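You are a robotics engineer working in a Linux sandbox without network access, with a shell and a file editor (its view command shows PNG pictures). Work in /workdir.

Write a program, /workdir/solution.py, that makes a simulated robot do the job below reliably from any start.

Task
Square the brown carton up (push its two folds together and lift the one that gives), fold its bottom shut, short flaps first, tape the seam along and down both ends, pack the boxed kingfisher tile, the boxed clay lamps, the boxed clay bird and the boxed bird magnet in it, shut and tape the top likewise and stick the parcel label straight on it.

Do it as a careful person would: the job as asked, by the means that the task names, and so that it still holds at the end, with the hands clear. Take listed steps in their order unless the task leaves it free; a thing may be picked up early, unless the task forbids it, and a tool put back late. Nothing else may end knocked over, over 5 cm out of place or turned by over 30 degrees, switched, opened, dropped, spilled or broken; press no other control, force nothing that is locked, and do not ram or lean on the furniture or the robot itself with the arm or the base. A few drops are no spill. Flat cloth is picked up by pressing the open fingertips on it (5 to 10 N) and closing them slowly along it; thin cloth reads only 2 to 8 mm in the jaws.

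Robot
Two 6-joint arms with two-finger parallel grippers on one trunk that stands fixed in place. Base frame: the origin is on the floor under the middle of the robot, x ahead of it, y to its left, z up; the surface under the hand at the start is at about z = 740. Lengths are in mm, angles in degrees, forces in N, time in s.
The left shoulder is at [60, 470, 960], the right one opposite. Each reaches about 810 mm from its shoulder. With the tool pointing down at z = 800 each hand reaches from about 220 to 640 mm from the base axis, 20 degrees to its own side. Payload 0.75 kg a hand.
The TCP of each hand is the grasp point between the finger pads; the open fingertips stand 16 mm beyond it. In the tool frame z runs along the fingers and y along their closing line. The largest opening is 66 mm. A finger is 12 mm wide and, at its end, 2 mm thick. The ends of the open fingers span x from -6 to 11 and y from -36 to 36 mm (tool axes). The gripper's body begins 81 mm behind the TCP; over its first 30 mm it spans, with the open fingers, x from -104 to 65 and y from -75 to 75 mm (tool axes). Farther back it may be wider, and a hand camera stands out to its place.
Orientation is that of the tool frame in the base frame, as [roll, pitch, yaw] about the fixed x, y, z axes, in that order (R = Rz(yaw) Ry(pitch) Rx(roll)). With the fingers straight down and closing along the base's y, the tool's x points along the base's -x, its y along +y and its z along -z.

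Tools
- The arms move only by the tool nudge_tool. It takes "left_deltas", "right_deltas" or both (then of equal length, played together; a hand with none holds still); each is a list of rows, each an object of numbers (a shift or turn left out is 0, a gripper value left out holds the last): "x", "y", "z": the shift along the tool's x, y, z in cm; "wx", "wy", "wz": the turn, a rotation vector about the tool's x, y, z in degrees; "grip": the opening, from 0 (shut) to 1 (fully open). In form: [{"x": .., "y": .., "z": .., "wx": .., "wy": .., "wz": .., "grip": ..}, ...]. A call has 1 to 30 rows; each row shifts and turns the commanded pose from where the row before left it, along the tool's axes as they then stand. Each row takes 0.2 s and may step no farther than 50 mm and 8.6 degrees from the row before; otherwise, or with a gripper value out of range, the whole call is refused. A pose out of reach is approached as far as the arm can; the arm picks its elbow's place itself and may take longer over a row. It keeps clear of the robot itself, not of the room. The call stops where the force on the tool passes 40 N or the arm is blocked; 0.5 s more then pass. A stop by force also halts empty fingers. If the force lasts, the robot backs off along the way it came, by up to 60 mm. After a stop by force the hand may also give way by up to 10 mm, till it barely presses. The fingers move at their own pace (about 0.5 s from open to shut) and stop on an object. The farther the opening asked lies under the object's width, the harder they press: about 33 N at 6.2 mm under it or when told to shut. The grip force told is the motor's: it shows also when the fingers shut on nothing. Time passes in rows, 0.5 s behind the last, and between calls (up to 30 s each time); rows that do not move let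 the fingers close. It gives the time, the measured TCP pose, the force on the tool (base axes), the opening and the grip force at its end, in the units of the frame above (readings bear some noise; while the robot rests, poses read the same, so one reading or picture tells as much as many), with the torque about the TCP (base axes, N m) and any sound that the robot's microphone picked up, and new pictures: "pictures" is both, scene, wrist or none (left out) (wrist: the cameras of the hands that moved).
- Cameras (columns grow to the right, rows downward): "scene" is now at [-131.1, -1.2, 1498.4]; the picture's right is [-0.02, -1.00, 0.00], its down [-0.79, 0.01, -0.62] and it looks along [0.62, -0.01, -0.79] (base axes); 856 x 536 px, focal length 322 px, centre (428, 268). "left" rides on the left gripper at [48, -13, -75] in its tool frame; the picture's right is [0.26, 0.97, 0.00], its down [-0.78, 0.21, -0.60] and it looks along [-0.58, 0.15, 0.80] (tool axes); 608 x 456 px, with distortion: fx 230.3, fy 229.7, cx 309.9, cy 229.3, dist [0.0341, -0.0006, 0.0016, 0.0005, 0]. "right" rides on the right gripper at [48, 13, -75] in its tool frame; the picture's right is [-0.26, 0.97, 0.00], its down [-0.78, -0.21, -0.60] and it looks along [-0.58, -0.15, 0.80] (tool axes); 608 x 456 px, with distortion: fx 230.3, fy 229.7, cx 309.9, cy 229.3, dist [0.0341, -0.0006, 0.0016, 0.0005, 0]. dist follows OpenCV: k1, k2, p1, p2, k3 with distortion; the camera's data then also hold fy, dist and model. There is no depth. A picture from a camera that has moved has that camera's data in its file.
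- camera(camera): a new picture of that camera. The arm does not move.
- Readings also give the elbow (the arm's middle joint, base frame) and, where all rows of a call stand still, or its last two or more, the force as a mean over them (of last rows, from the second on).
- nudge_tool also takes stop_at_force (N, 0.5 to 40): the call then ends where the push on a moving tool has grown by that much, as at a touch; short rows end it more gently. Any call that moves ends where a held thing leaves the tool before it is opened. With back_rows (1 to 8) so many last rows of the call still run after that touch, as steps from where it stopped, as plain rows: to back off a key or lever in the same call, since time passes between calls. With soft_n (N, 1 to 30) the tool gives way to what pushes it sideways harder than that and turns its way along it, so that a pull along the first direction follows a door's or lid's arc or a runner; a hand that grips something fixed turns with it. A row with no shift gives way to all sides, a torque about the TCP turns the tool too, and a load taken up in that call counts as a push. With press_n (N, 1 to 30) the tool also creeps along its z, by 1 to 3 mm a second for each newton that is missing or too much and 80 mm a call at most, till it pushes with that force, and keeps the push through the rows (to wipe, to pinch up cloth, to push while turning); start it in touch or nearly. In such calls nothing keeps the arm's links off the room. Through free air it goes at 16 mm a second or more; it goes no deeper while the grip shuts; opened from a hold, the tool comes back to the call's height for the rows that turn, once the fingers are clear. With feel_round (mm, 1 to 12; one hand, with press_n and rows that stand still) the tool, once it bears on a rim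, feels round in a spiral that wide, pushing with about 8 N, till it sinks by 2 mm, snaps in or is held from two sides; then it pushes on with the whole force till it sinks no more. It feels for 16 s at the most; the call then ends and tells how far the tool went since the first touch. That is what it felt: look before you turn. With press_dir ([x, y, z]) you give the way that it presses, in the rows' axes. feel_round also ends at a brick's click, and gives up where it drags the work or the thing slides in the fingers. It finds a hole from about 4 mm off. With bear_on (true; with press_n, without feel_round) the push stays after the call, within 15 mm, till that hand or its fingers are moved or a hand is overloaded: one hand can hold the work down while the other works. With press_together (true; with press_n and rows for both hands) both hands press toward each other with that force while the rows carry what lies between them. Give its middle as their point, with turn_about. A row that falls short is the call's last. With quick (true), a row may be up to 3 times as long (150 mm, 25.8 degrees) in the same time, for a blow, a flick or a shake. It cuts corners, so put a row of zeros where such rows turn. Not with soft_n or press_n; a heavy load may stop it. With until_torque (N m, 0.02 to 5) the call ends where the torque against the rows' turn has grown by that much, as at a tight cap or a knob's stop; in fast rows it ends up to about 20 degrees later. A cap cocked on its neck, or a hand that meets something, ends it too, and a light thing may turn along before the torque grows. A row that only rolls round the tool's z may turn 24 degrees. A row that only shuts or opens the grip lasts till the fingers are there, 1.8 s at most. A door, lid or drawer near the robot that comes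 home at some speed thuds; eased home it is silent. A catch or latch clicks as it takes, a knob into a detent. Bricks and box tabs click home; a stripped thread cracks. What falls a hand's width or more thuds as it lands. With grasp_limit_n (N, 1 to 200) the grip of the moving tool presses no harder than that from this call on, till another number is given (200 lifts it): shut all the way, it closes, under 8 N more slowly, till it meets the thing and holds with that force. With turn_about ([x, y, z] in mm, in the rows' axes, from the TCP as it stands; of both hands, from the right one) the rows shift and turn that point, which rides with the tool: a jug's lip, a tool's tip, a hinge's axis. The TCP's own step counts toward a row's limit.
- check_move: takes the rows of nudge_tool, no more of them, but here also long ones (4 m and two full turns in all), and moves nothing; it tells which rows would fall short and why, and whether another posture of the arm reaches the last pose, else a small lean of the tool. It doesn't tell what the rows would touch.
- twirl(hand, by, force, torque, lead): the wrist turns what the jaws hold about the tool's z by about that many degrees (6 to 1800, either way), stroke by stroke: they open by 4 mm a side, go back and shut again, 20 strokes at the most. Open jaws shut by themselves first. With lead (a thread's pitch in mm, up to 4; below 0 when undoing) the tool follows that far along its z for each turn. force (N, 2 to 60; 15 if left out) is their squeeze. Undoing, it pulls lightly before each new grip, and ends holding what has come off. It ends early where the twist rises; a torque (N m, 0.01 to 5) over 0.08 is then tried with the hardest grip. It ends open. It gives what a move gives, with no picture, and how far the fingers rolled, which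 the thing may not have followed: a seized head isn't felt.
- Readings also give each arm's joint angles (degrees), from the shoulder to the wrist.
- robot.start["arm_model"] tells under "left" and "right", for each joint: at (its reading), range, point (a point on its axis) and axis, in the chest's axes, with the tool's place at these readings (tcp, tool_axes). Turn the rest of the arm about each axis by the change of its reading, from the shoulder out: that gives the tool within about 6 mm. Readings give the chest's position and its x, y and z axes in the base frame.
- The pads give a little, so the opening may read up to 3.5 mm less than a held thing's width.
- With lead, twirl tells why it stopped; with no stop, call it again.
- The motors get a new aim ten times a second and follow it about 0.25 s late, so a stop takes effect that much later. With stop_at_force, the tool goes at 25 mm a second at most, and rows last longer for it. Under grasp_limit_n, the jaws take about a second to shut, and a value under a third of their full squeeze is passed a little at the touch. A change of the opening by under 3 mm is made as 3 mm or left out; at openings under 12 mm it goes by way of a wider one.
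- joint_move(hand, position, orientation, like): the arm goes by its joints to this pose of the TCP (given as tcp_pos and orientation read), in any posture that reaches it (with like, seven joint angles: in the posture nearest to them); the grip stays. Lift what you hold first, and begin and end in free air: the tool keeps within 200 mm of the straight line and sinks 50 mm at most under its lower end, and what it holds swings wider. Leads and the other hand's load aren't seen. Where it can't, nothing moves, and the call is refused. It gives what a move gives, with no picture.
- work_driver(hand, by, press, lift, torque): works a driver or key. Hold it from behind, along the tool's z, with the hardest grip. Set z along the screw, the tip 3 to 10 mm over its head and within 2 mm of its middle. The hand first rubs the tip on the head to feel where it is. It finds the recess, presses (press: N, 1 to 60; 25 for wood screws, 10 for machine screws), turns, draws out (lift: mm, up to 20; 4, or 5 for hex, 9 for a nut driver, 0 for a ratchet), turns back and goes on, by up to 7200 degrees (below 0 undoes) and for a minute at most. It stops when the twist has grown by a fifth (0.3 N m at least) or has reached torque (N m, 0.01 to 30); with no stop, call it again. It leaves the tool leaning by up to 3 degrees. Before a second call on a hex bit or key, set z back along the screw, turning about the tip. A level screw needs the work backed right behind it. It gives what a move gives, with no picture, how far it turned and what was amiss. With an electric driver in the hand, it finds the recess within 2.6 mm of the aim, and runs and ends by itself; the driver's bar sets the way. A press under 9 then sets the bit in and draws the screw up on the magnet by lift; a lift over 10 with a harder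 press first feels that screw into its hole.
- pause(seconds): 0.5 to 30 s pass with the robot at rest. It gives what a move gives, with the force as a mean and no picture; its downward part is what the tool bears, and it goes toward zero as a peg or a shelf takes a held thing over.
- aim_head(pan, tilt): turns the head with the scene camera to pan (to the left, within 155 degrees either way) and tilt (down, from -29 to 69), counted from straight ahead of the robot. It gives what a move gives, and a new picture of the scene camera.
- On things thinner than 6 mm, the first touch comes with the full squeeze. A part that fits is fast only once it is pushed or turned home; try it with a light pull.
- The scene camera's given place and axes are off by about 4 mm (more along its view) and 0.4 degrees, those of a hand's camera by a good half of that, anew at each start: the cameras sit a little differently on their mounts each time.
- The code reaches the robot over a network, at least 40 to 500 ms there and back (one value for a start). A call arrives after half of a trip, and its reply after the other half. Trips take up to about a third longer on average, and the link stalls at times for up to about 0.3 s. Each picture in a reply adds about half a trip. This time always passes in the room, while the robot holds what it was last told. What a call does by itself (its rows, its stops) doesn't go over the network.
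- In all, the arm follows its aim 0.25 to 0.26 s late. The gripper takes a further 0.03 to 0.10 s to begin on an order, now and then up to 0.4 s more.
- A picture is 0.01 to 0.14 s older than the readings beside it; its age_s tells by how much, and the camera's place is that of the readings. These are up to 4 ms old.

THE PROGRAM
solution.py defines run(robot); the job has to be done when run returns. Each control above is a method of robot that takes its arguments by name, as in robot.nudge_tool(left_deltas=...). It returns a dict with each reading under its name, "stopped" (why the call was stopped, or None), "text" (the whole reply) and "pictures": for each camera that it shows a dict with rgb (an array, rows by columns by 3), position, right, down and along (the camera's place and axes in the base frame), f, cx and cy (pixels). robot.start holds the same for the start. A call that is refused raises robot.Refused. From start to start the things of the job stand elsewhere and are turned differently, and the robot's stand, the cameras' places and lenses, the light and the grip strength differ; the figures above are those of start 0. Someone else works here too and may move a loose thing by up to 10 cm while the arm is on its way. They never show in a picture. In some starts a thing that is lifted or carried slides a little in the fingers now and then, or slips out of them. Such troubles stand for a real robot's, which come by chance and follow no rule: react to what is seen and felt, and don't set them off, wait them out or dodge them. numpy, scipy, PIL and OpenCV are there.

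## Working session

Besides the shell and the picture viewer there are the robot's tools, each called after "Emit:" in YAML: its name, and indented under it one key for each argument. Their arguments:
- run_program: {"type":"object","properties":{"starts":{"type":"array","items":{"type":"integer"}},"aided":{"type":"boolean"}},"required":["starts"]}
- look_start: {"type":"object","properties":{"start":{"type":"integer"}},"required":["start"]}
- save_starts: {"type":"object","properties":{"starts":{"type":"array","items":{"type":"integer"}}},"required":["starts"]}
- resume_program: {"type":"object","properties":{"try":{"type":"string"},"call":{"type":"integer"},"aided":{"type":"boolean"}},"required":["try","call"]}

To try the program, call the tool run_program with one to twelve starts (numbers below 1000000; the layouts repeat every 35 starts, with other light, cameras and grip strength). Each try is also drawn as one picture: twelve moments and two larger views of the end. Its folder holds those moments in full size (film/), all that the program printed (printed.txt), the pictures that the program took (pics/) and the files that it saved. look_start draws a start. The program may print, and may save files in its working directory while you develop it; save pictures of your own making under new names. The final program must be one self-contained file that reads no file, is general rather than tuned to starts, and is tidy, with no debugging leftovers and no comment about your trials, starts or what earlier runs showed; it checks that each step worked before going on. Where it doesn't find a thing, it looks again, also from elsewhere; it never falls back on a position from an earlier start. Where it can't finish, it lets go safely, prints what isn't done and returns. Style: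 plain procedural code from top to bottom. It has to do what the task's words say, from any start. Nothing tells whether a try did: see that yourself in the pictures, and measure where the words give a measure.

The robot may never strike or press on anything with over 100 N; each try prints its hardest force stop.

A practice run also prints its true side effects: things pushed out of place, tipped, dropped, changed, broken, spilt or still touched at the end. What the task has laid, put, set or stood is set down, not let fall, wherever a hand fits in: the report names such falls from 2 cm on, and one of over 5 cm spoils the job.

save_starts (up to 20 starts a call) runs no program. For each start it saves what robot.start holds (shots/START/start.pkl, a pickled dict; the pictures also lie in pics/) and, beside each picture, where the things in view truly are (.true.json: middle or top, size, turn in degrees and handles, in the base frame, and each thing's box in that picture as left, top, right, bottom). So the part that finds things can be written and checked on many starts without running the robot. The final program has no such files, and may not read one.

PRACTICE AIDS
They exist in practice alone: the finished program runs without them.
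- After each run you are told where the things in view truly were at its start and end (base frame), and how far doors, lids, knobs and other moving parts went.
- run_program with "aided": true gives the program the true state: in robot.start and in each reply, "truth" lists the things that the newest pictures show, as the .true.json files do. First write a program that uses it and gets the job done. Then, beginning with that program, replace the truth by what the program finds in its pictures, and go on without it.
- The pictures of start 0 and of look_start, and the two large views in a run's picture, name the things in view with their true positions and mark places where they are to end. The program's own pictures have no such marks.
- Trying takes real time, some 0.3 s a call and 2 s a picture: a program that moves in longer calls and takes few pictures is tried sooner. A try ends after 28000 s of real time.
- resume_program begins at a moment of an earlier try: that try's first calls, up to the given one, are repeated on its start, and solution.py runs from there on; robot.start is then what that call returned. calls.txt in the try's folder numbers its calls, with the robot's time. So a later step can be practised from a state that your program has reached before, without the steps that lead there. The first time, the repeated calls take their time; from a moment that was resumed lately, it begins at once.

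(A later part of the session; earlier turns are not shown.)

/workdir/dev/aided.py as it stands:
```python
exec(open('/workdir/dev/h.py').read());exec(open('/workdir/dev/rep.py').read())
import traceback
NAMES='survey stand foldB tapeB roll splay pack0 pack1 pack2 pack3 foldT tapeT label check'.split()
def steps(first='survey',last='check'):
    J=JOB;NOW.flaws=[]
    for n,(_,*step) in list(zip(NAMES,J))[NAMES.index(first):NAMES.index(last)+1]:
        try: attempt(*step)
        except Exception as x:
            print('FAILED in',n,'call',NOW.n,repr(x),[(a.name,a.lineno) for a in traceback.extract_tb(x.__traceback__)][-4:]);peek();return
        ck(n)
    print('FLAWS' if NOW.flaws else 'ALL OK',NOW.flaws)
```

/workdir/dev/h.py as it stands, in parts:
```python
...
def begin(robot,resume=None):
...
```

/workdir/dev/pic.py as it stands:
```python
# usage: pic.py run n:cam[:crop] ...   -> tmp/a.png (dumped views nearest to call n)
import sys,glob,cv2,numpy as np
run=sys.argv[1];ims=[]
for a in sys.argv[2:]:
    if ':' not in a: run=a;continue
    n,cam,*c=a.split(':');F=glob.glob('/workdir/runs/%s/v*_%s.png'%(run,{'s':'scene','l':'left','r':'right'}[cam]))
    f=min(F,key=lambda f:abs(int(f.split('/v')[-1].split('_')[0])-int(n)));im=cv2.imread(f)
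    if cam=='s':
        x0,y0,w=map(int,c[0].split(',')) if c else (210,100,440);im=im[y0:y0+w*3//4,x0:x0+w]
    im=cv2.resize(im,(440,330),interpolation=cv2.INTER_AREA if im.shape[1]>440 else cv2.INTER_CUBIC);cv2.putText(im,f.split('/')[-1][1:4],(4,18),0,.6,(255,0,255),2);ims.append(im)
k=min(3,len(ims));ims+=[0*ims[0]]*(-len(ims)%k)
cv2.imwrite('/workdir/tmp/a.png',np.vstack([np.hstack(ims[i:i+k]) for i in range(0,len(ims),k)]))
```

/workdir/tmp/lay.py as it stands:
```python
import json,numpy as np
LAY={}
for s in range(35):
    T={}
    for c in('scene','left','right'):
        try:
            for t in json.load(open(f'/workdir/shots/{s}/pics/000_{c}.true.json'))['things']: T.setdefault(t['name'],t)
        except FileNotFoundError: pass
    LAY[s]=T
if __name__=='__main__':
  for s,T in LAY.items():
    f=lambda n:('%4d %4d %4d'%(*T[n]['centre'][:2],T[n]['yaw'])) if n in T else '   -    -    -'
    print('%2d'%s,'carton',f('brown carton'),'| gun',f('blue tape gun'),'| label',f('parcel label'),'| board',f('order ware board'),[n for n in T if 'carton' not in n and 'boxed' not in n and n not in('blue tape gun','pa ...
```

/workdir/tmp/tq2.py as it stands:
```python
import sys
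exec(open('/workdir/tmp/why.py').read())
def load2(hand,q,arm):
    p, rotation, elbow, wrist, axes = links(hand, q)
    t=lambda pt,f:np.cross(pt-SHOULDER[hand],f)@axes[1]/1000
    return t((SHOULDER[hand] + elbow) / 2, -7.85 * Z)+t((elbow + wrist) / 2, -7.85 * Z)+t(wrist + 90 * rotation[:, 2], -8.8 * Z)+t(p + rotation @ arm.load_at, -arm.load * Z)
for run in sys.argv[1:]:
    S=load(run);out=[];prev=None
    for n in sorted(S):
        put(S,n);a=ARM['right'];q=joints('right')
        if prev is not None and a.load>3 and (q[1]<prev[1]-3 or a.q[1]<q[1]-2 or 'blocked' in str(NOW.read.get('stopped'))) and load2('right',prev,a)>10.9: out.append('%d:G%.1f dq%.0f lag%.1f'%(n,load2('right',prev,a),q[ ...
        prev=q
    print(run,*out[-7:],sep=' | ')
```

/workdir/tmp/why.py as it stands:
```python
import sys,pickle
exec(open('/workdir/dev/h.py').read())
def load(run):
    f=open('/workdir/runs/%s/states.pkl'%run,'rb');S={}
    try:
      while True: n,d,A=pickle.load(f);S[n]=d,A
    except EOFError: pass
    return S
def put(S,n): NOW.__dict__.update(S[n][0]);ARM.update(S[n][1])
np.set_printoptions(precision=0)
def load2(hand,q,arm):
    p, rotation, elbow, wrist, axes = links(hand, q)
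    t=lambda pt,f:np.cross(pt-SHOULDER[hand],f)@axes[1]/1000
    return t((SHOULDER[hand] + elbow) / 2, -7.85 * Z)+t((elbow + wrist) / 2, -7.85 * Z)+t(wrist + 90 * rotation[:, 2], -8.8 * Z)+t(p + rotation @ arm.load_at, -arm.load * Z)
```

```bash
cd /workdir; cat > solution.py <<'E'
exec(open('/workdir/dev/aided.py').read())
def run(robot):
    begin(robot);steps()
E
rm -rf tmp/src_085; cp -r src tmp/src_085
```

```text
(no output)
```

Emit:
run_program:
  starts: [94,100,102,103,121,126,107,115]
  aided: true

```text
start 94: the program ran to its end; ended at 711 s after 362 calls; force stops 0; side effects: sh gun is still touched; sh carton back bottom is still touched; sh carton front bottom is still touched; picture: runs/085_start94/film.png
truly, at the start (base frame, mm): brown carton middle [399.0, 105.0, 742.0], turned -90.0 degrees; boxed kingfisher tile middle [487.0, 459.0, 765.0], turned -128.0 degrees; brown carton inside top [355.0, 105.0, 818.0], turned -90.0 degrees; boxed clay lamps middle [404.0, 279.0, 767.0], turned -29.0 degrees; boxed clay bird middle [311.0, 377.0, 770.0], turned 122.0 degrees; boxed bird magnet middle [291.0, 459.0, 763.0], turned -167.0 degrees; parcel label middle [422.0, -358.0, 827.0], turned -90.0 degrees; brown carton back bottom flap middle [311.0, -45.0, 751.0], turned to 0.0 degrees (shut 90.0, open 0.0); brown carton front bottom flap middle [310.0, 105.0, 742.0], turned to 0.0 degrees (shut 90.0, open 0.0); brown carton left bottom flap middle [314.0, 135.0, 748.0], turned to 0.0 degrees (shut 90.0, open 0.0); brown carton back wall middle [399.0, -45.0, 751.0], turned to 178.0 degrees (shut 90.0, open 0.0); brown carton left wall middle [399.0, 135.0, 748.0], turned to 2.0 degrees (shut 90.0, open 0.0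); order ware board middle [426.0, 387.0, 746.0], turned -92.0 degrees; brown carton back top flap middle [488.0, -45.0, 751.0], turned to 0.0 degrees (shut 90.0, open 0.0); brown carton front top flap middle [488.0, 105.0, 742.0], turned to 0.0 degrees (shut 90.0, open 0.0); brown carton left top flap middle [484.0, 135.0, 748.0], turned to 0.0 degrees (shut 90.0, open 0.0)
truly, at the end (base frame, mm): brown carton middle [313.0, -52.0, 866.0], turned -38.0 degrees; boxed kingfisher tile middle [487.0, 459.0, 765.0], turned -128.0 degrees; brown carton inside top [360.0, 8.0, 911.0], turned -38.0 degrees; boxed clay lamps middle [404.0, 279.0, 767.0], turned -29.0 degrees; boxed clay bird middle [311.0, 377.0, 770.0], turned 122.0 degrees; boxed bird magnet middle [291.0, 459.0, 763.0], turned -167.0 degrees; parcel label middle [422.0, -358.0, 827.0], turned -90.0 degrees; brown carton front bottom flap middle [332.0, -27.0, 938.0], turned to 56.9 degrees (shut 90.0, open 0.0); brown carton left bottom flap middle [304.0, 54.0, 914.0], turned to 89.1 degrees (shut 90.0, open 0.0); brown carton back bottom flap middle [380.0, 45.0, 931.0], turned to 68.8 degrees (shut 90.0, open 0.0); blue tape gun middle [435.0, -65.0, 1077.0], turned -34.0 degrees; brown carton right bottom flap middle [411.0, -33.0, 913.0], turned to 90.1 degrees (shut 90.0, open 0.0); brown carton left wall middle [273.0, 76.0, 866.0], turned to 92.4 degrees (shut 90.0, open 0.0); brown carton back wall middle [402.0, 73.0, 866.0], turned to 87.6 degrees (shut 90.0, open 0.0); brown carton right wall middle [442.0, -55.0, 866.0], turned to 92.4 degrees (shut 90.0, open 0.0); brown carton left top flap middle [274.0, 75.0, 782.0], turned to 1.4 degrees (shut 90.0, open 0.0)
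truly, parts that move: brown carton back bottom flap turns from 90 (shut) to 0 (open) degrees: 0 at the start, -1.2 to 90.3 on the way, 68.8 at the end; brown carton front bottom flap turns from 90 (shut) to 0 (open) degrees: 0 at the start, -1.5 to 90.3 on the way, 56.9 at the end; brown carton left bottom flap turns from 90 (shut) to 0 (open) degrees: 0 at the start, -0.1 to 145 on the way, 89.1 at the end; brown carton back wall turns from 90 (shut) to 0 (open) degrees: 178 at the start, 45 to 178 on the way, 87.6 at the end; brown carton left wall turns from 90 (shut) to 0 (open) degrees: 2 at the start, 2 to 135 on the way, 92.4 at the end; brown carton back top flap turns from 90 (shut) to 0 (open) degrees: 0 at the start, 0 to 2.3 on the way, 1.1 at the end; brown carton front top flap turns from 90 (shut) to 0 (open) degrees: 0 at the start, -1.8 to 1.8 on the way, 0.6 at the end; brown carton left top flap turns from 90 (shut) to 0 (open) degrees: 0 at the start, 0 to 1.4 on the way, 1.4 at the end
survey:28 stand:116 foldB:141 177 STOPPED stopped in row 9 (right hand): the held thing left the tool; the commanded pose is now the measured one

177 MISHAP a move was stopped: stopped in row 9 (right hand): the held thing left the tool; the commanded pose is now the measured one [('tape_seam', 698), ('take_gun', 552)]
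204 STOPPED stopped in row 8 (right hand): the held thing left the tool; the commanded pose is now the measured one

204 MISHAP a move was stopped: stopped in row 8 (right hand): the held thing left the tool; the commanded pose is now the measured one [('tape_seam', 698), ('take_gun', 552)]

264 MISHAP the roller did not run along the seam [('tape_seam', 699), ('lay_tape', 665)]

361 MISHAP the roller did not run along the seam [('tape_seam', 699), ('lay_tape', 665)]
FAILED in tapeB call 361 Failed('the roller did not run along the seam') [('attempt', 64), ('<lambda>', 90), ('tape_seam', 699), ('lay_tape', 665)]
362 LOOK s bB=68.8 bW=87.6 fB=57 lB=89.1 lT=1.4 lW=92.4 rB=90.1 rW=92.4 C [313 -52 866] yaw -38 tilt 90

start 100: the program ran to its end; ended at 1480 s after 737 calls; force stops 0; side effects: none; picture: runs/085_start100/film.png
truly, at the start (base frame, mm): brown carton middle [466.0, 204.0, 742.0], turned -97.0 degrees; boxed kingfisher tile middle [390.0, 388.0, 765.0], turned 34.0 degrees; brown carton inside top [421.0, 210.0, 818.0], turned -97.0 degrees; boxed clay lamps middle [608.0, 396.0, 767.0], turned 79.0 degrees; boxed clay bird middle [591.0, 508.0, 770.0], turned -9.0 degrees; boxed bird magnet middle [490.0, 583.0, 763.0], turned -17.0 degrees; parcel label middle [482.0, -274.0, 827.0], turned -93.0 degrees; brown carton back bottom flap middle [359.0, 67.0, 751.0], turned to 0.0 degrees (shut 90.0, open 0.0); brown carton back wall middle [447.0, 55.0, 751.0], turned to 178.0 degrees (shut 90.0, open 0.0); brown carton left bottom flap middle [385.0, 245.0, 748.0], turned to 0.0 degrees (shut 90.0, open 0.0); brown carton front bottom flap middle [378.0, 215.0, 742.0], turned to 0.0 degrees (shut 90.0, open 0.0); brown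 carton left wall middle [469.0, 234.0, 748.0], turned to 2.0 degrees (shut 90.0, open 0.0); order ware board middle [463.0, 478.0, 746.0], turned -88.0 degrees; brown carton back top flap middle [535.0, 44.0, 751.0], turned to 0.0 degrees (shut 90.0, open 0.0); blue tape gun middle [483.0, -141.0, 781.0], turned -3.0 degrees; brown carton left top flap middle [554.0, 223.0, 748.0], turned to 0.0 degrees (shut 90.0, open 0.0)
truly, at the end (base frame, mm): brown carton middle [515.0, -102.0, 860.0], turned -179.0 degrees; brown carton inside top [437.0, -59.0, 862.0], turned -179.0 degrees; parcel label middle [503.0, -298.0, 827.0], turned -96.0 degrees; brown carton left wall middle [440.0, -103.0, 967.0], turned to 88.8 degrees (shut 90.0, open 0.0); brown carton left bottom flap middle [439.0, -56.0, 929.0], turned to 89.7 degrees (shut 90.0, open 0.0); brown carton left top flap middle [441.0, -150.0, 929.0], turned to 89.9 degrees (shut 90.0, open 0.0); brown carton back bottom flap middle [398.0, -53.0, 860.0], turned to 90.0 degrees (shut 90.0, open 0.0); brown carton front bottom flap middle [475.0, -52.0, 861.0], turned to 90.0 degrees (shut 90.0, open 0.0); brown carton back wall middle [361.0, -105.0, 861.0], turned to 91.2 degrees (shut 90.0, open 0.0); brown carton front top flap middle [478.0, -153.0, 861.0], turned to 90.2 degrees (shut 90.0, open 0.0); brown carton back top flap middle [400.0, -155.0, 860.0], turned to 90.2 degrees (shut 90.0, open 0.0); label feeder middle [529.0, -301.0, 789.0], turned -96.0 degrees; blue tape gun middle [344.0, -185.0, 785.0], turned 171.0 degrees; packing ware board middle [505.0, -232.0, 746.0], turned -96.0 degrees; carton leaflet middle [775.0, 143.0, 873.0], turned -91.0 degrees; order ware board middle [463.0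, 478.0, 746.0], turned -88.0 degrees
truly, parts that move: brown carton back bottom flap turns from 90 (shut) to 0 (open) degrees: 0 at the start, -6 to 90.3 on the way, 90 at the end; brown carton back wall turns from 90 (shut) to 0 (open) degrees: 178 at the start, 45 to 178 on the way, 91.2 at the end; brown carton left bottom flap turns from 90 (shut) to 0 (open) degrees: 0 at the start, -0.1 to 149.1 on the way, 89.7 at the end; brown carton front bottom flap turns from 90 (shut) to 0 (open) degrees: 0 at the start, -1.5 to 90.4 on the way, 90 at the end; brown carton left wall turns from 90 (shut) to 0 (open) degrees: 2 at the start, 2 to 135 on the way, 88.8 at the end; brown carton back top flap turns from 90 (shut) to 0 (open) degrees: 0 at the start, -99.7 to 90.3 on the way, 90.2 at the end; brown carton left top flap turns from 90 (shut) to 0 (open) degrees: 0 at the start, -78.8 to 148.4 on the way, 89.9 at the end; brown carton front top flap turns from 90 (shut) to 0 (open) degrees: 0 at the start, -103.6 to 90.3 on the way, 90.2 at the end
survey:28 stand:91 foldB:116 tapeB:254 roll:292 splay:337 pack0:362 pack1:388 pack2:416 pack3:444 foldT:469 
566 MISHAP the carton could not be moved [('tape_seam', 696), ('shift_carton', 460)]
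726 STOPPED stopped in row 9 (right hand): the arm was blocked; the commanded pose is now the measured one

726 MISHAP a move was stopped: stopped in row 9 (right hand): the arm was blocked; the commanded pose is now the measured one [('lay_tape', 683), ('roll', 618)]
728 STOPPED stopped in row 6 (right hand): the arm was blocked; the commanded pose is now the measured one
729 STOPPED stopped in row 6 (right hand): the arm was blocked; the commanded pose is now the measured one
736 STOPPED stopped in row 8 (right hand): the held thing left the tool; the commanded pose is now the measured one
FAILED in tapeT call 736 Failed('a move was stopped: stopped in row 8 (right hand): the held thing left the tool; the commanded pose is now the measured one') [('attempt', 69), ('recover', 51), ('return_gun', 576), ('go', 307)]
737 LOOK s bB=90 bT=90.2 bW=91.2 fB=90 fT=90.2 lB=89.7 lW=88.8 C [ 515 -102  860] yaw -179 tilt 89

start 102: the program ran to its end; ended at 1147 s after 648 calls; force stops 0; side effects: none; picture: runs/085_start102/film.png
truly, at the start (base frame, mm): brown carton middle [454.0, 88.0, 742.0], turned -97.0 degrees; boxed kingfisher tile middle [595.0, 258.0, 765.0], turned -110.0 degrees; brown carton inside top [410.0, 94.0, 818.0], turned -97.0 degrees; boxed clay lamps middle [595.0, 420.0, 767.0], turned -29.0 degrees; boxed clay bird middle [480.0, 435.0, 770.0], turned -140.0 degrees; boxed bird magnet middle [345.0, 452.0, 763.0], turned -25.0 degrees; parcel label middle [486.0, -397.0, 827.0], turned -86.0 degrees; brown carton back bottom flap middle [348.0, -50.0, 751.0], turned to 0.0 degrees (shut 90.0, open 0.0); brown carton back wall middle [436.0, -60.0, 751.0], turned to 178.0 degrees (shut 90.0, open 0.0); brown carton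 front bottom flap middle [366.0, 99.0, 742.0], turned to 0.0 degrees (shut 90.0, open 0.0); brown carton left bottom flap middle [373.0, 129.0, 748.0], turned to 0.0 degrees (shut 90.0, open 0.0); brown carton left wall middle [458.0, 118.0, 748.0], turned to 2.0 degrees (shut 90.0, open 0.0); order ware board middle [476.0, 389.0, 746.0], turned -98.0 degrees; brown carton back top flap middle [524.0, -71.0, 751.0], turned to 0.0 degrees (shut 90.0, open 0.0); brown carton front top flap middle [542.0, 78.0, 742.0], turned to 0.0 degrees (shut 90.0, open 0.0); brown carton left top flap middle [542.0, 108.0, 748.0], turned to 0.0 degrees (shut 90.0, open 0.0)
truly, at the end (base frame, mm): brown carton middle [430.0, 24.0, 792.0], turned -87.0 degrees; parcel label middle [322.0, 10.0, 845.0], turned 5.0 degrees; brown carton right top flap middle [355.0, -51.0, 839.0], turned to 90.0 degrees (shut 90.0, open 0.0); brown carton left top flap middle [351.0, 87.0, 839.0], turned to 90.0 degrees (shut 90.0, open 0.0); brown carton right wall middle [358.0, -89.0, 792.0], turned to 88.0 degrees (shut 90.0, open 0.0); brown carton left wall middle [348.0, 125.0, 792.0], turned to 88.0 degrees (shut 90.0, open 0.0); blue tape gun middle [478.0, -261.0, 781.0], turned 1.0 degrees; label feeder middle [514.0, -395.0, 789.0], turned -86.0 degrees; packing ware board middle [479.0, -331.0, 746.0], turned -86.0 degrees; order ware board middle [476.0, 389.0, 746.0], turned -98.0 degrees; brown carton back top flap middle [314.0, 14.0, 843.0], turned to 90.3 degrees (shut 90.0, open 0.0); brown carton front top flap middle [391.0, 22.0, 843.0], turned to 90.3 degrees (shut 90.0, open 0.0); brown carton back wall middle [276.0, 12.0, 792.0], turned to 92.0 degrees (shut 90.0,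 open 0.0)
truly, parts that move: brown carton back bottom flap turns from 90 (shut) to 0 (open) degrees: 0 at the start, -2.7 to 90.3 on the way, 90.1 at the end; brown carton back wall turns from 90 (shut) to 0 (open) degrees: 178 at the start, 45 to 178 on the way, 92 at the end; brown carton front bottom flap turns from 90 (shut) to 0 (open) degrees: 0 at the start, 0 to 90.3 on the way, 90 at the end; brown carton left bottom flap turns from 90 (shut) to 0 (open) degrees: 0 at the start, -1.2 to 147.6 on the way, 89.7 at the end; brown carton left wall turns from 90 (shut) to 0 (open) degrees: 2 at the start, 2 to 135 on the way, 88 at the end; brown carton back top flap turns from 90 (shut) to 0 (open) degrees: 0 at the start, -105.7 to 90.3 on the way, 90.3 at the end; brown carton front top flap turns from 90 (shut) to 0 (open) degrees: 0 at the start, -101.9 to 90.4 on the way, 90.3 at the end; brown carton left top flap turns from 90 (shut) to 0 (open) degrees: 0 at the start, -79.6 to 144.5 on the way, 90 at the end
survey:28 stand:88 foldB:113 tapeB:253 roll:290 splay:334 pack0:360 pack1:388 pack2:411 pack3:436 foldT:461 tapeT:598 label:642 check:648 ALL OK []

start 103: the program ran to its end; ended at 1349 s after 660 calls; force stops 0; side effects: none; picture: runs/085_start103/film.png
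truly, at the start (base frame, mm): brown carton middle [463.0, 39.0, 742.0], turned -90.0 degrees; boxed kingfisher tile middle [334.0, 392.0, 765.0], turned 84.0 degrees; brown carton inside top [418.0, 39.0, 818.0], turned -90.0 degrees; boxed clay lamps middle [482.0, 283.0, 767.0], turned -133.0 degrees; boxed clay bird middle [335.0, 261.0, 770.0], turned 53.0 degrees; boxed bird magnet middle [521.0, 439.0, 763.0], turned 111.0 degrees; parcel label middle [465.0, -427.0, 827.0], turned -93.0 degrees; order ware board middle [466.0, 331.0, 746.0], turned -92.0 degrees; brown carton back bottom flap middle [374.0, -111.0, 751.0], turned to 0.0 degrees (shut 90.0, open 0.0); brown carton front bottom flap middle [374.0, 39.0, 742.0], turned to 0.0 degrees (shut 90.0, open 0.0); brown carton left bottom flap middle [378.0, 69.0, 748.0], turned to 0.0 degrees (shut 90.0, open 0.0); brown carton back wall middle [463.0, -111.0, 751.0], turned to 178.0 degrees (shut 90.0, open 0.0); brown carton left wall middle [463.0, 69.0, 748.0], turned to 2.0 degrees (shut 90.0, open 0.0); brown carton left top flap middle [548.0, 69.0, 748.0], turned to 0.0 degrees (shut 90.0, open 0.0); brown carton back top flap middle [551.0, -111.0, 751.0], turned to 0.0 degrees (shut 90.0, open 0.0); brown carton front top flap middle [552.0, 39.0, 742.0], turned to 0.0 degrees (shut 90.0, open 0.0)
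truly, at the end (base frame, mm): brown carton middle [433.0, 18.0, 792.0], turned -89.0 degrees; parcel label middle [323.0, 18.0, 845.0], turned 3.0 degrees; brown carton right top flap middle [357.0, -53.0, 839.0], turned to 89.9 degrees (shut 90.0, open 0.0); brown carton left top flap middle [356.0, 85.0, 839.0], turned to 89.9 degrees (shut 90.0, open 0.0); blue tape gun middle [469.0, -294.0, 781.0], turned -3.0 degrees; brown carton right wall middle [358.0, -91.0, 792.0], turned to 88.8 degrees (shut 90.0, open 0.0); brown carton left wall middle [355.0, 123.0, 792.0], turned to 88.8 degrees (shut 90.0, open 0.0); order ware board middle [466.0, 331.0, 746.0], turned -92.0 degrees; label feeder middle [494.0, -428.0, 789.0], turned -93.0 degrees; packing ware board middle [466.0, -361.0, 746.0], turned -92.0 degrees; brown carton back top flap middle [318.0, 14.0, 843.0], turned to 90.2 degrees (shut 90.0, open 0.0); brown carton front top flap middle [395.0, 18.0, 843.0], turned to 90.2 degrees (shut 90.0, open 0.0); brown carton back wall middle [280.0, 13.0, 792.0], turned to 91.2 degrees (shut 90.0, open 0.0)
truly, parts that move: brown carton back bottom flap turns from 90 (shut) to 0 (open) degrees: 0 at the start, 0 to 90.3 on the way, 90.1 at the end; brown carton front bottom flap turns from 90 (shut) to 0 (open) degrees: 0 at the start, 0 to 90.3 on the way, 90 at the end; brown carton left bottom flap turns from 90 (shut) to 0 (open) degrees: 0 at the start, -2.7 to 146.3 on the way, 89.7 at the end; brown carton back wall turns from 90 (shut) to 0 (open) degrees: 178 at the start, 51.4 to 178 on the way, 91.2 at the end; brown carton left wall turns from 90 (shut) to 0 (open) degrees: 2 at the start, 2 to 128.6 on the way, 88.8 at the end; brown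 carton left top flap turns from 90 (shut) to 0 (open) degrees: 0 at the start, -75.6 to 143.1 on the way, 89.9 at the end; brown carton back top flap turns from 90 (shut) to 0 (open) degrees: 0 at the start, -99 to 90.3 on the way, 90.2 at the end; brown carton front top flap turns from 90 (shut) to 0 (open) degrees: 0 at the start, -95.8 to 90.3 on the way, 90.2 at the end
survey:28 stand:102 foldB:127 tapeB:260 roll:297 splay:341 pack0:369 pack1:398 pack2:424 pack3:453 foldT:478 tapeT:615 label:654 check:660 ALL OK []

start 121: the program ran to its end; ended at 1383 s after 664 calls; force stops 0; side effects: none; picture: runs/085_start121/film.png
truly, at the start (base frame, mm): brown carton middle [472.0, 39.0, 742.0], turned -94.0 degrees; boxed kingfisher tile middle [438.0, 429.0, 765.0], turned 10.0 degrees; brown carton inside top [427.0, 42.0, 818.0], turned -94.0 degrees; boxed clay lamps middle [559.0, 211.0, 767.0], turned 2.0 degrees; boxed clay bird middle [372.0, 312.0, 770.0], turned 90.0 degrees; boxed bird magnet middle [562.0, 344.0, 763.0], turned -29.0 degrees; parcel label middle [490.0, -424.0, 827.0], turned -93.0 degrees; brown carton back bottom flap middle [372.0, -104.0, 751.0], turned to 0.0 degrees (shut 90.0, open 0.0); brown carton back wall middle [461.0, -111.0, 751.0], turned to 178.0 degrees (shut 90.0, open 0.0); brown carton front bottom flap middle [383.0, 45.0, 742.0], turned to 0.0 degrees (shut 90.0, open 0.0); brown carton left bottom flap middle [389.0, 75.0, 748.0], turned to 0.0 degrees (shut 90.0, open 0.0); brown carton back top flap middle [549.0, -117.0, 751.0], turned to 0.0 degrees (shut 90.0, open 0.0); brown carton left wall middle [474.0, 69.0, 748.0], turned to 2.0 degrees (shut 90.0, open 0.0); blue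 tape gun middle [489.0, -291.0, 781.0], turned -3.0 degrees; order ware board middle [488.0, 329.0, 746.0], turned -92.0 degrees; brown carton front top flap middle [560.0, 32.0, 742.0], turned to 0.0 degrees (shut 90.0, open 0.0)
truly, at the end (base frame, mm): brown carton middle [439.0, 19.0, 792.0], turned -89.0 degrees; parcel label middle [329.0, 13.0, 845.0], turned 2.0 degrees; brown carton right top flap middle [363.0, -53.0, 839.0], turned to 90.0 degrees (shut 90.0, open 0.0); brown carton left top flap middle [362.0, 84.0, 839.0], turned to 90.3 degrees (shut 90.0, open 0.0); brown carton right wall middle [365.0, -92.0, 792.0], turned to 88.3 degrees (shut 90.0, open 0.0); blue tape gun middle [490.0, -292.0, 781.0], turned -2.0 degrees; brown carton left wall middle [361.0, 122.0, 792.0], turned to 88.3 degrees (shut 90.0, open 0.0); order ware board middle [488.0, 329.0, 746.0], turned -92.0 degrees; label feeder middle [518.0, -425.0, 789.0], turned -93.0 degrees; packing ware board middle [490.0, -358.0, 746.0], turned -93.0 degrees; brown carton back top flap middle [324.0, 12.0, 843.0], turned to 90.3 degrees (shut 90.0, open 0.0); brown carton front top flap middle [401.0, 18.0, 843.0], turned to 90.3 degrees (shut 90.0, open 0.0); brown carton back wall middle [286.0, 12.0, 792.0], turned to 91.7 degrees (shut 90.0, open 0.0)
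truly, parts that move: brown carton back bottom flap turns from 90 (shut) to 0 (open) degrees: 0 at the start, 0 to 90.3 on the way, 90.1 at the end; brown carton back wall turns from 90 (shut) to 0 (open) degrees: 178 at the start, 45 to 178 on the way, 91.7 at the end; brown carton front bottom flap turns from 90 (shut) to 0 (open) degrees: 0 at the start, 0 to 90.3 on the way, 90 at the end; brown carton left bottom flap turns from 90 (shut) to 0 (open) degrees: 0 at the start, -2.7 to 146.9 on the way, 89.7 at the end; brown carton back top flap turns from 90 (shut) to 0 (open) degrees: 0 at the start, -99.7 to 90.3 on the way, 90.3 at the end; brown carton left wall turns from 90 (shut) to 0 (open) degrees: 2 at the start, 2 to 135 on the way, 88.3 at the end; brown carton front top flap turns from 90 (shut) to 0 (open) degrees: 0 at the start, -99.5 to 90.3 on the way, 90.3 at the end; brown carton right bottom flap turns from 90 (shut) to 0 (open) degrees: -0 at the start, -1.9 to 147 on the way, 89.7 at the end
survey:28 stand:101 foldB:126 tapeB:260 roll:297 splay:341 pack0:365 pack1:392 pack2:418 pack3:452 foldT:477 tapeT:621 label:658 check:664 ALL OK []

start 126: the program ran to its end; ended at 1184 s after 714 calls; force stops 0; side effects: none; picture: runs/085_start126/film.png
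truly, at the start (base frame, mm): brown carton middle [484.0, 43.0, 742.0], turned -93.0 degrees; boxed kingfisher tile middle [618.0, 317.0, 765.0], turned -116.0 degrees; brown carton inside top [439.0, 45.0, 818.0], turned -93.0 degrees; boxed clay lamps middle [507.0, 236.0, 767.0], turned -136.0 degrees; boxed clay bird middle [371.0, 388.0, 770.0], turned 18.0 degrees; boxed bird magnet middle [467.0, 391.0, 763.0], turned -22.0 degrees; parcel label middle [467.0, -425.0, 827.0], turned -98.0 degrees; brown carton back bottom flap middle [388.0, -103.0, 751.0], turned to 0.0 degrees (shut 90.0, open 0.0); order ware board middle [482.0, 335.0, 746.0], turned -86.0 degrees; brown carton back wall middle [476.0, -107.0, 751.0], turned to 178.0 degrees (shut 90.0, open 0.0); brown carton front bottom flap middle [395.0, 47.0, 742.0], turned to 0.0 degrees (shut 90.0, open 0.0); brown carton left bottom flap middle [400.0, 77.0, 748.0], turned to 0.0 degrees (shut 90.0, open 0.0); brown carton left wall middle [485.0, 73.0, 748.0], turned to 2.0 degrees (shut 90.0, open 0.0); brown carton back top flap middle [565.0, -111.0, 751.0], turned to 0.0 degrees (shut 90.0, open 0.0); blue tape gun middle [479.0, -293.0, 781.0], turned -8.0 degrees; brown carton front top flap middle [572.0, 39.0, 742.0], turned to 0.0 degrees (shut 90.0, open 0.0)
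truly, at the end (base frame, mm): brown carton middle [443.0, 15.0, 792.0], turned -91.0 degrees; parcel label middle [339.0, 10.0, 845.0], turned -1.0 degrees; brown carton right top flap middle [364.0, -55.0, 839.0], turned to 90.0 degrees (shut 90.0, open 0.0); brown carton left top flap middle [369.0, 82.0, 839.0], turned to 90.0 degrees (shut 90.0, open 0.0); brown carton right wall middle [365.0, -94.0, 792.0], turned to 88.0 degrees (shut 90.0, open 0.0); brown carton left wall middle [368.0, 120.0, 792.0], turned to 88.0 degrees (shut 90.0, open 0.0); blue tape gun middle [491.0, -286.0, 781.0], turned -8.0 degrees; order ware board middle [482.0, 335.0, 746.0], turned -86.0 degrees; label feeder middle [493.0, -429.0, 789.0], turned -98.0 degrees; packing ware board middle [471.0, -359.0, 746.0], turned -98.0 degrees; brown carton back top flap middle [328.0, 11.0, 843.0], turned to 90.2 degrees (shut 90.0, open 0.0); brown carton front top flap middle [405.0, 15.0, 843.0], turned to 90.3 degrees (shut 90.0, open 0.0); brown carton back wall middle [290.0, 12.0, 792.0], turned to 92.0 degrees (shut 90.0, open 0.0)
truly, parts that move: brown carton back bottom flap turns from 90 (shut) to 0 (open) degrees: 0 at the start, -1.5 to 90.3 on the way, 90 at the end; brown carton back wall turns from 90 (shut) to 0 (open) degrees: 178 at the start, 45 to 178 on the way, 92 at the end; brown carton front bottom flap turns from 90 (shut) to 0 (open) degrees: 0 at the start, -1.4 to 90.3 on the way, 90 at the end; brown carton left bottom flap turns from 90 (shut) to 0 (open) degrees: 0 at the start, -1.9 to 146.2 on the way, 89.7 at the end; brown carton left wall turns from 90 (shut) to 0 (open) degrees: 2 at the start, 2 to 135 on the way, 88 at the end; brown carton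 back top flap turns from 90 (shut) to 0 (open) degrees: 0 at the start, -103 to 90.3 on the way, 90.2 at the end; brown carton front top flap turns from 90 (shut) to 0 (open) degrees: 0 at the start, -101.2 to 90.3 on the way, 90.3 at the end; brown carton right bottom flap turns from 90 (shut) to 0 (open) degrees: -0 at the start, -0 to 146.5 on the way, 89.7 at the end
survey:28 stand:104 foldB:129 tapeB:281 roll:318 splay:362 pack0:388 pack1:416 pack2:442 pack3:467 foldT:492 tapeT:671 label:708 check:714 ALL OK []

start 107: the program ran to its end; ended at 1412 s after 761 calls; force stops 0; side effects: none; picture: runs/085_start107/film.png
truly, at the start (base frame, mm): brown carton middle [426.0, 198.0, 742.0], turned -83.0 degrees; boxed kingfisher tile middle [319.0, 405.0, 765.0], turned -72.0 degrees; brown carton inside top [382.0, 193.0, 818.0], turned -83.0 degrees; boxed clay lamps middle [528.0, 418.0, 767.0], turned 177.0 degrees; boxed clay bird middle [359.0, 514.0, 770.0], turned 142.0 degrees; boxed bird magnet middle [519.0, 492.0, 763.0], turned -14.0 degrees; parcel label middle [451.0, -273.0, 827.0], turned -86.0 degrees; brown carton back bottom flap middle [357.0, 39.0, 751.0], turned to 0.0 degrees (shut 90.0, open 0.0); order ware board middle [425.0, 479.0, 746.0], turned -95.0 degrees; brown carton front bottom flap middle [338.0, 187.0, 742.0], turned to 0.0 degrees (shut 90.0, open 0.0); brown carton back wall middle [445.0, 50.0, 751.0], turned to 178.0 degrees (shut 90.0, open 0.0); brown carton left bottom flap middle [338.0, 218.0, 748.0], turned to 0.0 degrees (shut 90.0, open 0.0); brown carton left wall middle [423.0, 228.0, 748.0], turned to 2.0 degrees (shut 90.0, open 0.0); blue tape gun middle [435.0, -142.0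, 781.0], turned 4.0 degrees; brown carton back top flap middle [533.0, 61.0, 751.0], turned to 0.0 degrees (shut 90.0, open 0.0); brown carton left top flap middle [507.0, 239.0, 748.0], turned to 0.0 degrees (shut 90.0, open 0.0)
truly, at the end (base frame, mm): brown carton middle [432.0, 47.0, 792.0], turned -91.0 degrees; parcel label middle [320.0, 42.0, 845.0], turned -2.0 degrees; brown carton right top flap middle [352.0, -21.0, 839.0], turned to 90.0 degrees (shut 90.0, open 0.0); label feeder middle [481.0, -280.0, 789.0], turned -84.0 degrees; brown carton left top flap middle [357.0, 116.0, 839.0], turned to 90.0 degrees (shut 90.0, open 0.0); blue tape gun middle [429.0, -153.0, 781.0], turned 8.0 degrees; brown carton right wall middle [352.0, -60.0, 792.0], turned to 88.5 degrees (shut 90.0, open 0.0); brown carton left wall middle [357.0, 154.0, 792.0], turned to 88.5 degrees (shut 90.0, open 0.0); packing ware board middle [443.0, -218.0, 746.0], turned -84.0 degrees; order ware board middle [425.0, 479.0, 746.0], turned -95.0 degrees; brown carton back top flap middle [316.0, 46.0, 843.0], turned to 90.2 degrees (shut 90.0, open 0.0); brown carton front top flap middle [394.0, 48.0, 843.0], turned to 90.3 degrees (shut 90.0, open 0.0); brown carton back wall middle [278.0, 47.0, 792.0], turned to 91.5 degrees (shut 90.0, open 0.0)
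truly, parts that move: brown carton back bottom flap turns from 90 (shut) to 0 (open) degrees: 0 at the start, -4.4 to 90.4 on the way, 90.1 at the end; brown carton front bottom flap turns from 90 (shut) to 0 (open) degrees: 0 at the start, 0 to 90.4 on the way, 90 at the end; brown carton back wall turns from 90 (shut) to 0 (open) degrees: 178 at the start, 45 to 178 on the way, 91.5 at the end; brown carton left bottom flap turns from 90 (shut) to 0 (open) degrees: 0 at the start, -0.1 to 147.6 on the way, 89.7 at the end; brown carton left wall turns from 90 (shut) to 0 (open) degrees: 2 at the start, 2 to 135 on the way, 88.5 at the end; brown carton back top flap turns from 90 (shut) to 0 (open) degrees: 0 at the start, -96.8 to 90.3 on the way, 90.2 at the end; brown carton left top flap turns from 90 (shut) to 0 (open) degrees: 0 at the start, -78.2 to 147.7 on the way, 90 at the end; brown carton front top flap turns from 90 (shut) to 0 (open) degrees: 0 at the start, -101.7 to 90.3 on the way, 90.3 at the end
survey:28 stand:111 foldB:136 tapeB:294 roll:332 splay:377 pack0:403 416 STOPPED stopped in row 7 (left hand): the held thing left the tool; the commanded pose is now the measured one

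416 MISHAP a move was stopped: stopped in row 7 (left hand): the held thing left the tool; the commanded pose is now the measured one [('within_reach', 315), ('take_good', 804)]
pack1:456 pack2:480 pack3:506 foldT:531 tapeT:709 label:755 check:761 ALL OK []

start 115: the program ran to its end; ended at 1738 s after 1035 calls; force stops 0; side effects: none; picture: runs/085_start115/film.png
truly, at the start (base frame, mm): brown carton middle [418.0, 206.0, 742.0], turned -85.0 degrees; boxed kingfisher tile middle [534.0, 574.0, 765.0], turned -143.0 degrees; brown carton inside top [374.0, 202.0, 818.0], turned -85.0 degrees; boxed clay lamps middle [410.0, 345.0, 767.0], turned 3.0 degrees; boxed clay bird middle [409.0, 546.0, 770.0], turned -26.0 degrees; boxed bird magnet middle [547.0, 422.0, 763.0], turned 92.0 degrees; parcel label middle [427.0, -268.0, 827.0], turned -87.0 degrees; order ware board middle [429.0, 472.0, 746.0], turned -93.0 degrees; label feeder middle [453.0, -267.0, 789.0], turned -87.0 degrees; brown carton left bottom flap middle [331.0, 229.0, 748.0], turned to 0.0 degrees (shut 90.0, open 0.0); brown carton left wall middle [416.0, 236.0, 748.0], turned to 2.0 degrees (shut 90.0, open 0.0); brown carton left top flap middle [500.0, 243.0, 748.0], turned to 0.0 degrees (shut 90.0, open 0.0); brown carton front bottom flap middle [329.0, 198.0, 742.0], turned to 0.0 degrees (shut 90.0, open 0.0); brown carton front top flap middle [507.0, 213.0, 742.0], turned to 0.0 degrees (shut 90.0, open 0.0); packing ware board middle [418.0, -203.0, 746.0], turned -87.0 degrees; blue tape gun middle [412.0, -137.0, 781.0], turned 3.0 degrees
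truly, at the end (base frame, mm): brown carton middle [279.0, 51.0, 792.0], turned 90.0 degrees; parcel label middle [322.0, 48.0, 845.0], turned -2.0 degrees; label feeder middle [457.0, -283.0, 789.0], turned -83.0 degrees; blue tape gun middle [405.0, -158.0, 781.0], turned 11.0 degrees; brown carton right top flap middle [357.0, 122.0, 839.0], turned to 89.9 degrees (shut 90.0, open 0.0); brown carton left top flap middle [355.0, -15.0, 839.0], turned to 89.9 degrees (shut 90.0, open 0.0); brown carton right wall middle [356.0, 160.0, 792.0], turned to 88.1 degrees (shut 90.0, open 0.0); brown carton left wall middle [356.0, -53.0, 792.0], turned to 88.1 degrees (shut 90.0, open 0.0); packing ware board middle [419.0, -222.0, 746.0], turned -83.0 degrees; order ware board middle [429.0, 472.0, 746.0], turned -93.0 degrees; brown carton front top flap middle [318.0, 51.0, 843.0], turned to 90.2 degrees (shut 90.0, open 0.0); brown carton back top flap middle [395.0, 56.0, 843.0], turned to 90.2 degrees (shut 90.0, open 0.0); brown carton back wall middle [433.0, 56.0, 792.0], turned to 91.9 degrees (shut 90.0, open 0.0)
truly, parts that move: brown carton left bottom flap turns from 90 (shut) to 0 (open) degrees: 0 at the start, 0 to 145.1 on the way, 89.7 at the end; brown carton left wall turns from 90 (shut) to 0 (open) degrees: 2 at the start, 2 to 135 on the way, 88.1 at the end; brown carton left top flap turns from 90 (shut) to 0 (open) degrees: 0 at the start, -74.8 to 143.6 on the way, 89.9 at the end; brown carton front bottom flap turns from 90 (shut) to 0 (open) degrees: 0 at the start, -1.5 to 90.3 on the way, 90 at the end; brown carton front top flap turns from 90 (shut) to 0 (open) degrees: 0 at the start, -100.3 to 90.3 on the way, 90.2 at the end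; brown carton back wall turns from 90 (shut) to 0 (open) degrees: 178 at the start, 45 to 178 on the way, 91.9 at the end; brown carton back top flap turns from 90 (shut) to 0 (open) degrees: 0 at the start, -99.2 to 90.3 on the way, 90.2 at the end; brown carton back bottom flap turns from 90 (shut) to 0 (open) degrees: 0 at the start, -6.5 to 90.3 on the way, 90 at the end
survey:28 stand:113 foldB:138 tapeB:294 roll:332 splay:377 pack0:402 pack1:425 pack2:451 pack3:479 foldT:504 
599 MISHAP the carton could not be moved [('tape_seam', 696), ('shift_carton', 460)]
780 STOPPED stopped in row 10 (right hand): the arm was blocked; the commanded pose is now the measured one

780 MISHAP a move was stopped: stopped in row 10 (right hand): the arm was blocked; the commanded pose is now the measured one [('lay_tape', 683), ('roll', 618)]
tapeT:985 label:1029 check:1035 ALL OK []
```

```bash
cd /workdir; sed -n '/CK foldB/,$p' runs/085_start94/log.txt | cut -c1-135 | head -70
```

```text
141 == CK foldB t 276.5
146 find_carton bottom up sh90 w 0.62 (0.41) at [411  21] -82 moved [ 0 -1] -0 carton err [ 2.2 -2.9] -0.1 tilt 90
156 find_carton bottom up sh90 w 0.48 (0.27) at [390 -25] -40 moved [ 4 -4] -1 carton err [ 8.7 -0.1] -0.6 tilt 94
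156 clasp push -1.0 drift 5.3
160 find_carton bottom up sh90 w 0.51 (0.29) at [391 -24] -40 moved [1 1] -1 carton err [9.7 0.9] -1.3 tilt 94
165 find_carton bottom up sh90 w 0.50 (0.29) at [391 -26] -39 moved [ 0 -2] 1 carton err [ 9.7 -1.1] 0.1 tilt 94
172 find_gun   w 0.71 (0.49) at [ 416 -225] 0 moved [0 0] 0 pe gun err [0.1 0.1] 0.2 tilt 0
177 MISHAP a move was stopped: stopped in row 9 (right hand): the held thing left the tool; the commanded pose is now the measured one
185 find_fallen_gun   w 0.58 (0.45) at [ 406 -237] 9 moved [-10 -12] 9 pe gun err [ 0.1 -0.4] 1.0 tilt 0
189 find_carton_anew bottom up sh90 w 0.46 (0.24) at [391 -27] -39 moved [ 0 -1] -0 carton err [ 8.1 -0.9] -1.0 tilt 94
189    flaps [90.  90.  49.5 52.5] bB=53 fB=53 lB=88 lW=88 rB=88
193 find_carton bottom up sh90 w 0.50 (0.27) at [391 -27] -40 moved [0 0] -1 carton err [ 8.1 -0.9] -1.5 tilt 94
200 find_gun   w 0.73 (0.52) at [ 406 -236] 9 moved [0 0] -0 pe gun err [0.1 0.1] 0.6 tilt 0
204 MISHAP a move was stopped: stopped in row 8 (right hand): the held thing left the tool; the commanded pose is now the measured one
212 find_fallen_gun   w 0.59 (0.45) at [ 400 -242] 11 moved [-5 -5] 3 pe gun err [-0.1 -1.2] 0.1 tilt 0
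216 find_carton_anew bottom up sh90 w 0.46 (0.23) at [391 -27] -39 moved [0 0] 0 carton err [ 8.1 -1.6] -1.4 tilt 94
216    flaps [90.  90.  49.5 52.5] bB=53 fB=53 lB=88 lW=88 rB=88
220 find_carton bottom up sh90 w 0.49 (0.27) at [392 -27] -39 moved [1 0] 0 carton err [ 9.1 -1.6] -1.1 tilt 94
227 find_gun   w 0.73 (0.51) at [ 400 -241] 11 moved [0 0] -0 pe gun err [-0.1 -0.7] -0.2 tilt 0
242 held gun w 0.63 pitch -2.4 true -1.1 grip [-36.2 -17.   -4.5] g 22.0
246 held gun w 0.56 pitch -2.4 true -1.6 grip [-35.5 -19.2  -3. ] g 22.0
246 watch_taping bottom up sh90 w 0.47 (0.26) at [376 -33] -37 moved [-16  -6] 2 carton err [ 5.6 -4.6] 0.8 tilt 90
246 leans -66 -68 -70
261 held gun w 0.54 pitch -2.4 true -1.8 grip [-35.1 -18.5  -3.1] g 22.0
261 watch_taping bottom up sh90 w 0.54 (0.33) at [357 -15] -37 moved [-19  18] 0 carton err [ 3.6 -1.9] 0.0 tilt 90
264 MISHAP the roller did not run along the seam
279 held gun w 0.70 pitch 47.9 true 48.8 grip [-47.6 -16.5  -5.1] g 22.0
287 find_carton_anew bottom up sh90 w 0.57 (0.36) at [312  20] -32 moved [-45  36] 5 carton err [ 1.7 -0.5] 0.0 tilt 90
287    flaps [90. 90. 51. 48.] bB=50 fB=47 lB=88 lW=90 rB=87
292 find_carton bottom up sh90 w 0.57 (0.37) at [312  19] -32 moved [ 0 -2] 0 carton err [ 2.2 -2. ] 0.4 tilt 90
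302 find_carton bottom up sh90 w 0.55 (0.34) at [384 -19] -39 moved [-2  3] -1 carton err [ 0.2 -0.8] 0.9 tilt 90
302 clasp push 14.5 drift -3.0
306 find_carton bottom up sh90 w 0.60 (0.38) at [384 -17] -40 moved [0 2] -1 carton err [-0.3  0.7] 0.3 tilt 90
311 find_carton bottom up sh90 w 0.59 (0.37) at [384 -18] -40 moved [0 0] 0 carton err [-0.3  0.2] 0.3 tilt 90
318 find_gun   w 0.74 (0.53) at [ 414 -226] 0 moved [-2 -1] 0 pe gun err [1.1 0.1] 0.2 tilt 0
333 held gun w 0.63 pitch 10.7 true 11.4 grip [-35.8 -16.8  -5.5] g 22.0
340 held gun w 0.64 pitch 2.7 true 3.3 grip [-34.8 -16.8  -5.2] g 22.0
344 held gun w 0.54 pitch 2.7 true 3.4 grip [-34.6 -18.9  -3.7] g 22.0
344 watch_taping bottom up sh90 w 0.51 (0.29) at [384 -16] -40 moved [0 2] 0 carton err [-0.3  1.7] 0.5 tilt 90
344 leans -66 -68 -70
358 held gun w 0.56 pitch 3.0 true 3.1 grip [-34.1 -17.4  -3.4] g 22.0
358 watch_taping bottom up sh90 w 0.54 (0.32) at [367  -2] -41 moved [-16  16] -1 carton err [ 5.2 -4.3] -0.9 tilt 90
361 MISHAP the roller did not run along the seam
```

```bash
cd /workdir; python tmp/tp.py 085_start94 345 362 | cut -c1-100; python dev/pic.py 085_start94 160:s 172:s 172:r 185:s 344:s 358:s
```

```text
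345 aim [-131 -44] is [-131  -0 -46] F [ 3 -3 -2] g220 T [-125  1 -45] l-65
346 aim [-131 -44] is [-129  -3 -45] F [-2 4 -8] g220 T [-123  -2 -45] l-65
347 aim [-131 -44] is [-130  -1 -44] F [-4 4 -8] g220 T [-124  -0 -43] l-66
348 aim [-121 -44] is [-110  -1 -47] F [-5 4 -8] g220 T [-122  1 -47] l-65 C [18 1] -0
349 aim [-121 -44] is [-102  -0 -45] F [-5 5 -8] g220 T [-124  1 -46] l-65 C [28 1] -0
350 aim [-120 -26] is [-101  -2 -29] F [-3 3 -8] g220 T [-125  -1 -29] l-68 C [30 1] -0
351 aim [-120  -8] is [-102  -3 -11] F [-1 2 -8] g220 T [-125  -1 -13] l-69 C [30 1] -0
352 aim [-120  -8] is [-102  -3 -11] F [-1 2 -7] g220 T [-126  -1 -12] l-69 C [30 1] -0
353 aim [-124  -8] is [-123  -2 -10] F [ 3 -4 -2] g220 T [-147  1 -12] l-68 C [30 1] -0
354 aim [-124  -4] is [-123  -2  -8] F [-3 5 -6] g220 T [-149  -3  -9] l-29 C [30 1] -0
355 aim [-122  22] is [-122  -1  18] F [-0 0 -8] g220 T [-147  -0  18] l-29 C [30 1] -0
359 aim [-92 26] is [-103  -3  17] F [-5 6 -6] g223 T [-110  -9  15] l-3 C [32 1] 2
360 aim [-92 12] is [-101  -1  10] F [-3 0 4] g220 T [-104  -8  9] l-2 C [32 1] 2
361 aim [-10 12] is [-45  0 14] F [-9 -2 4] g270 T [-101  -9  8] l19 C [35 4] 3
```

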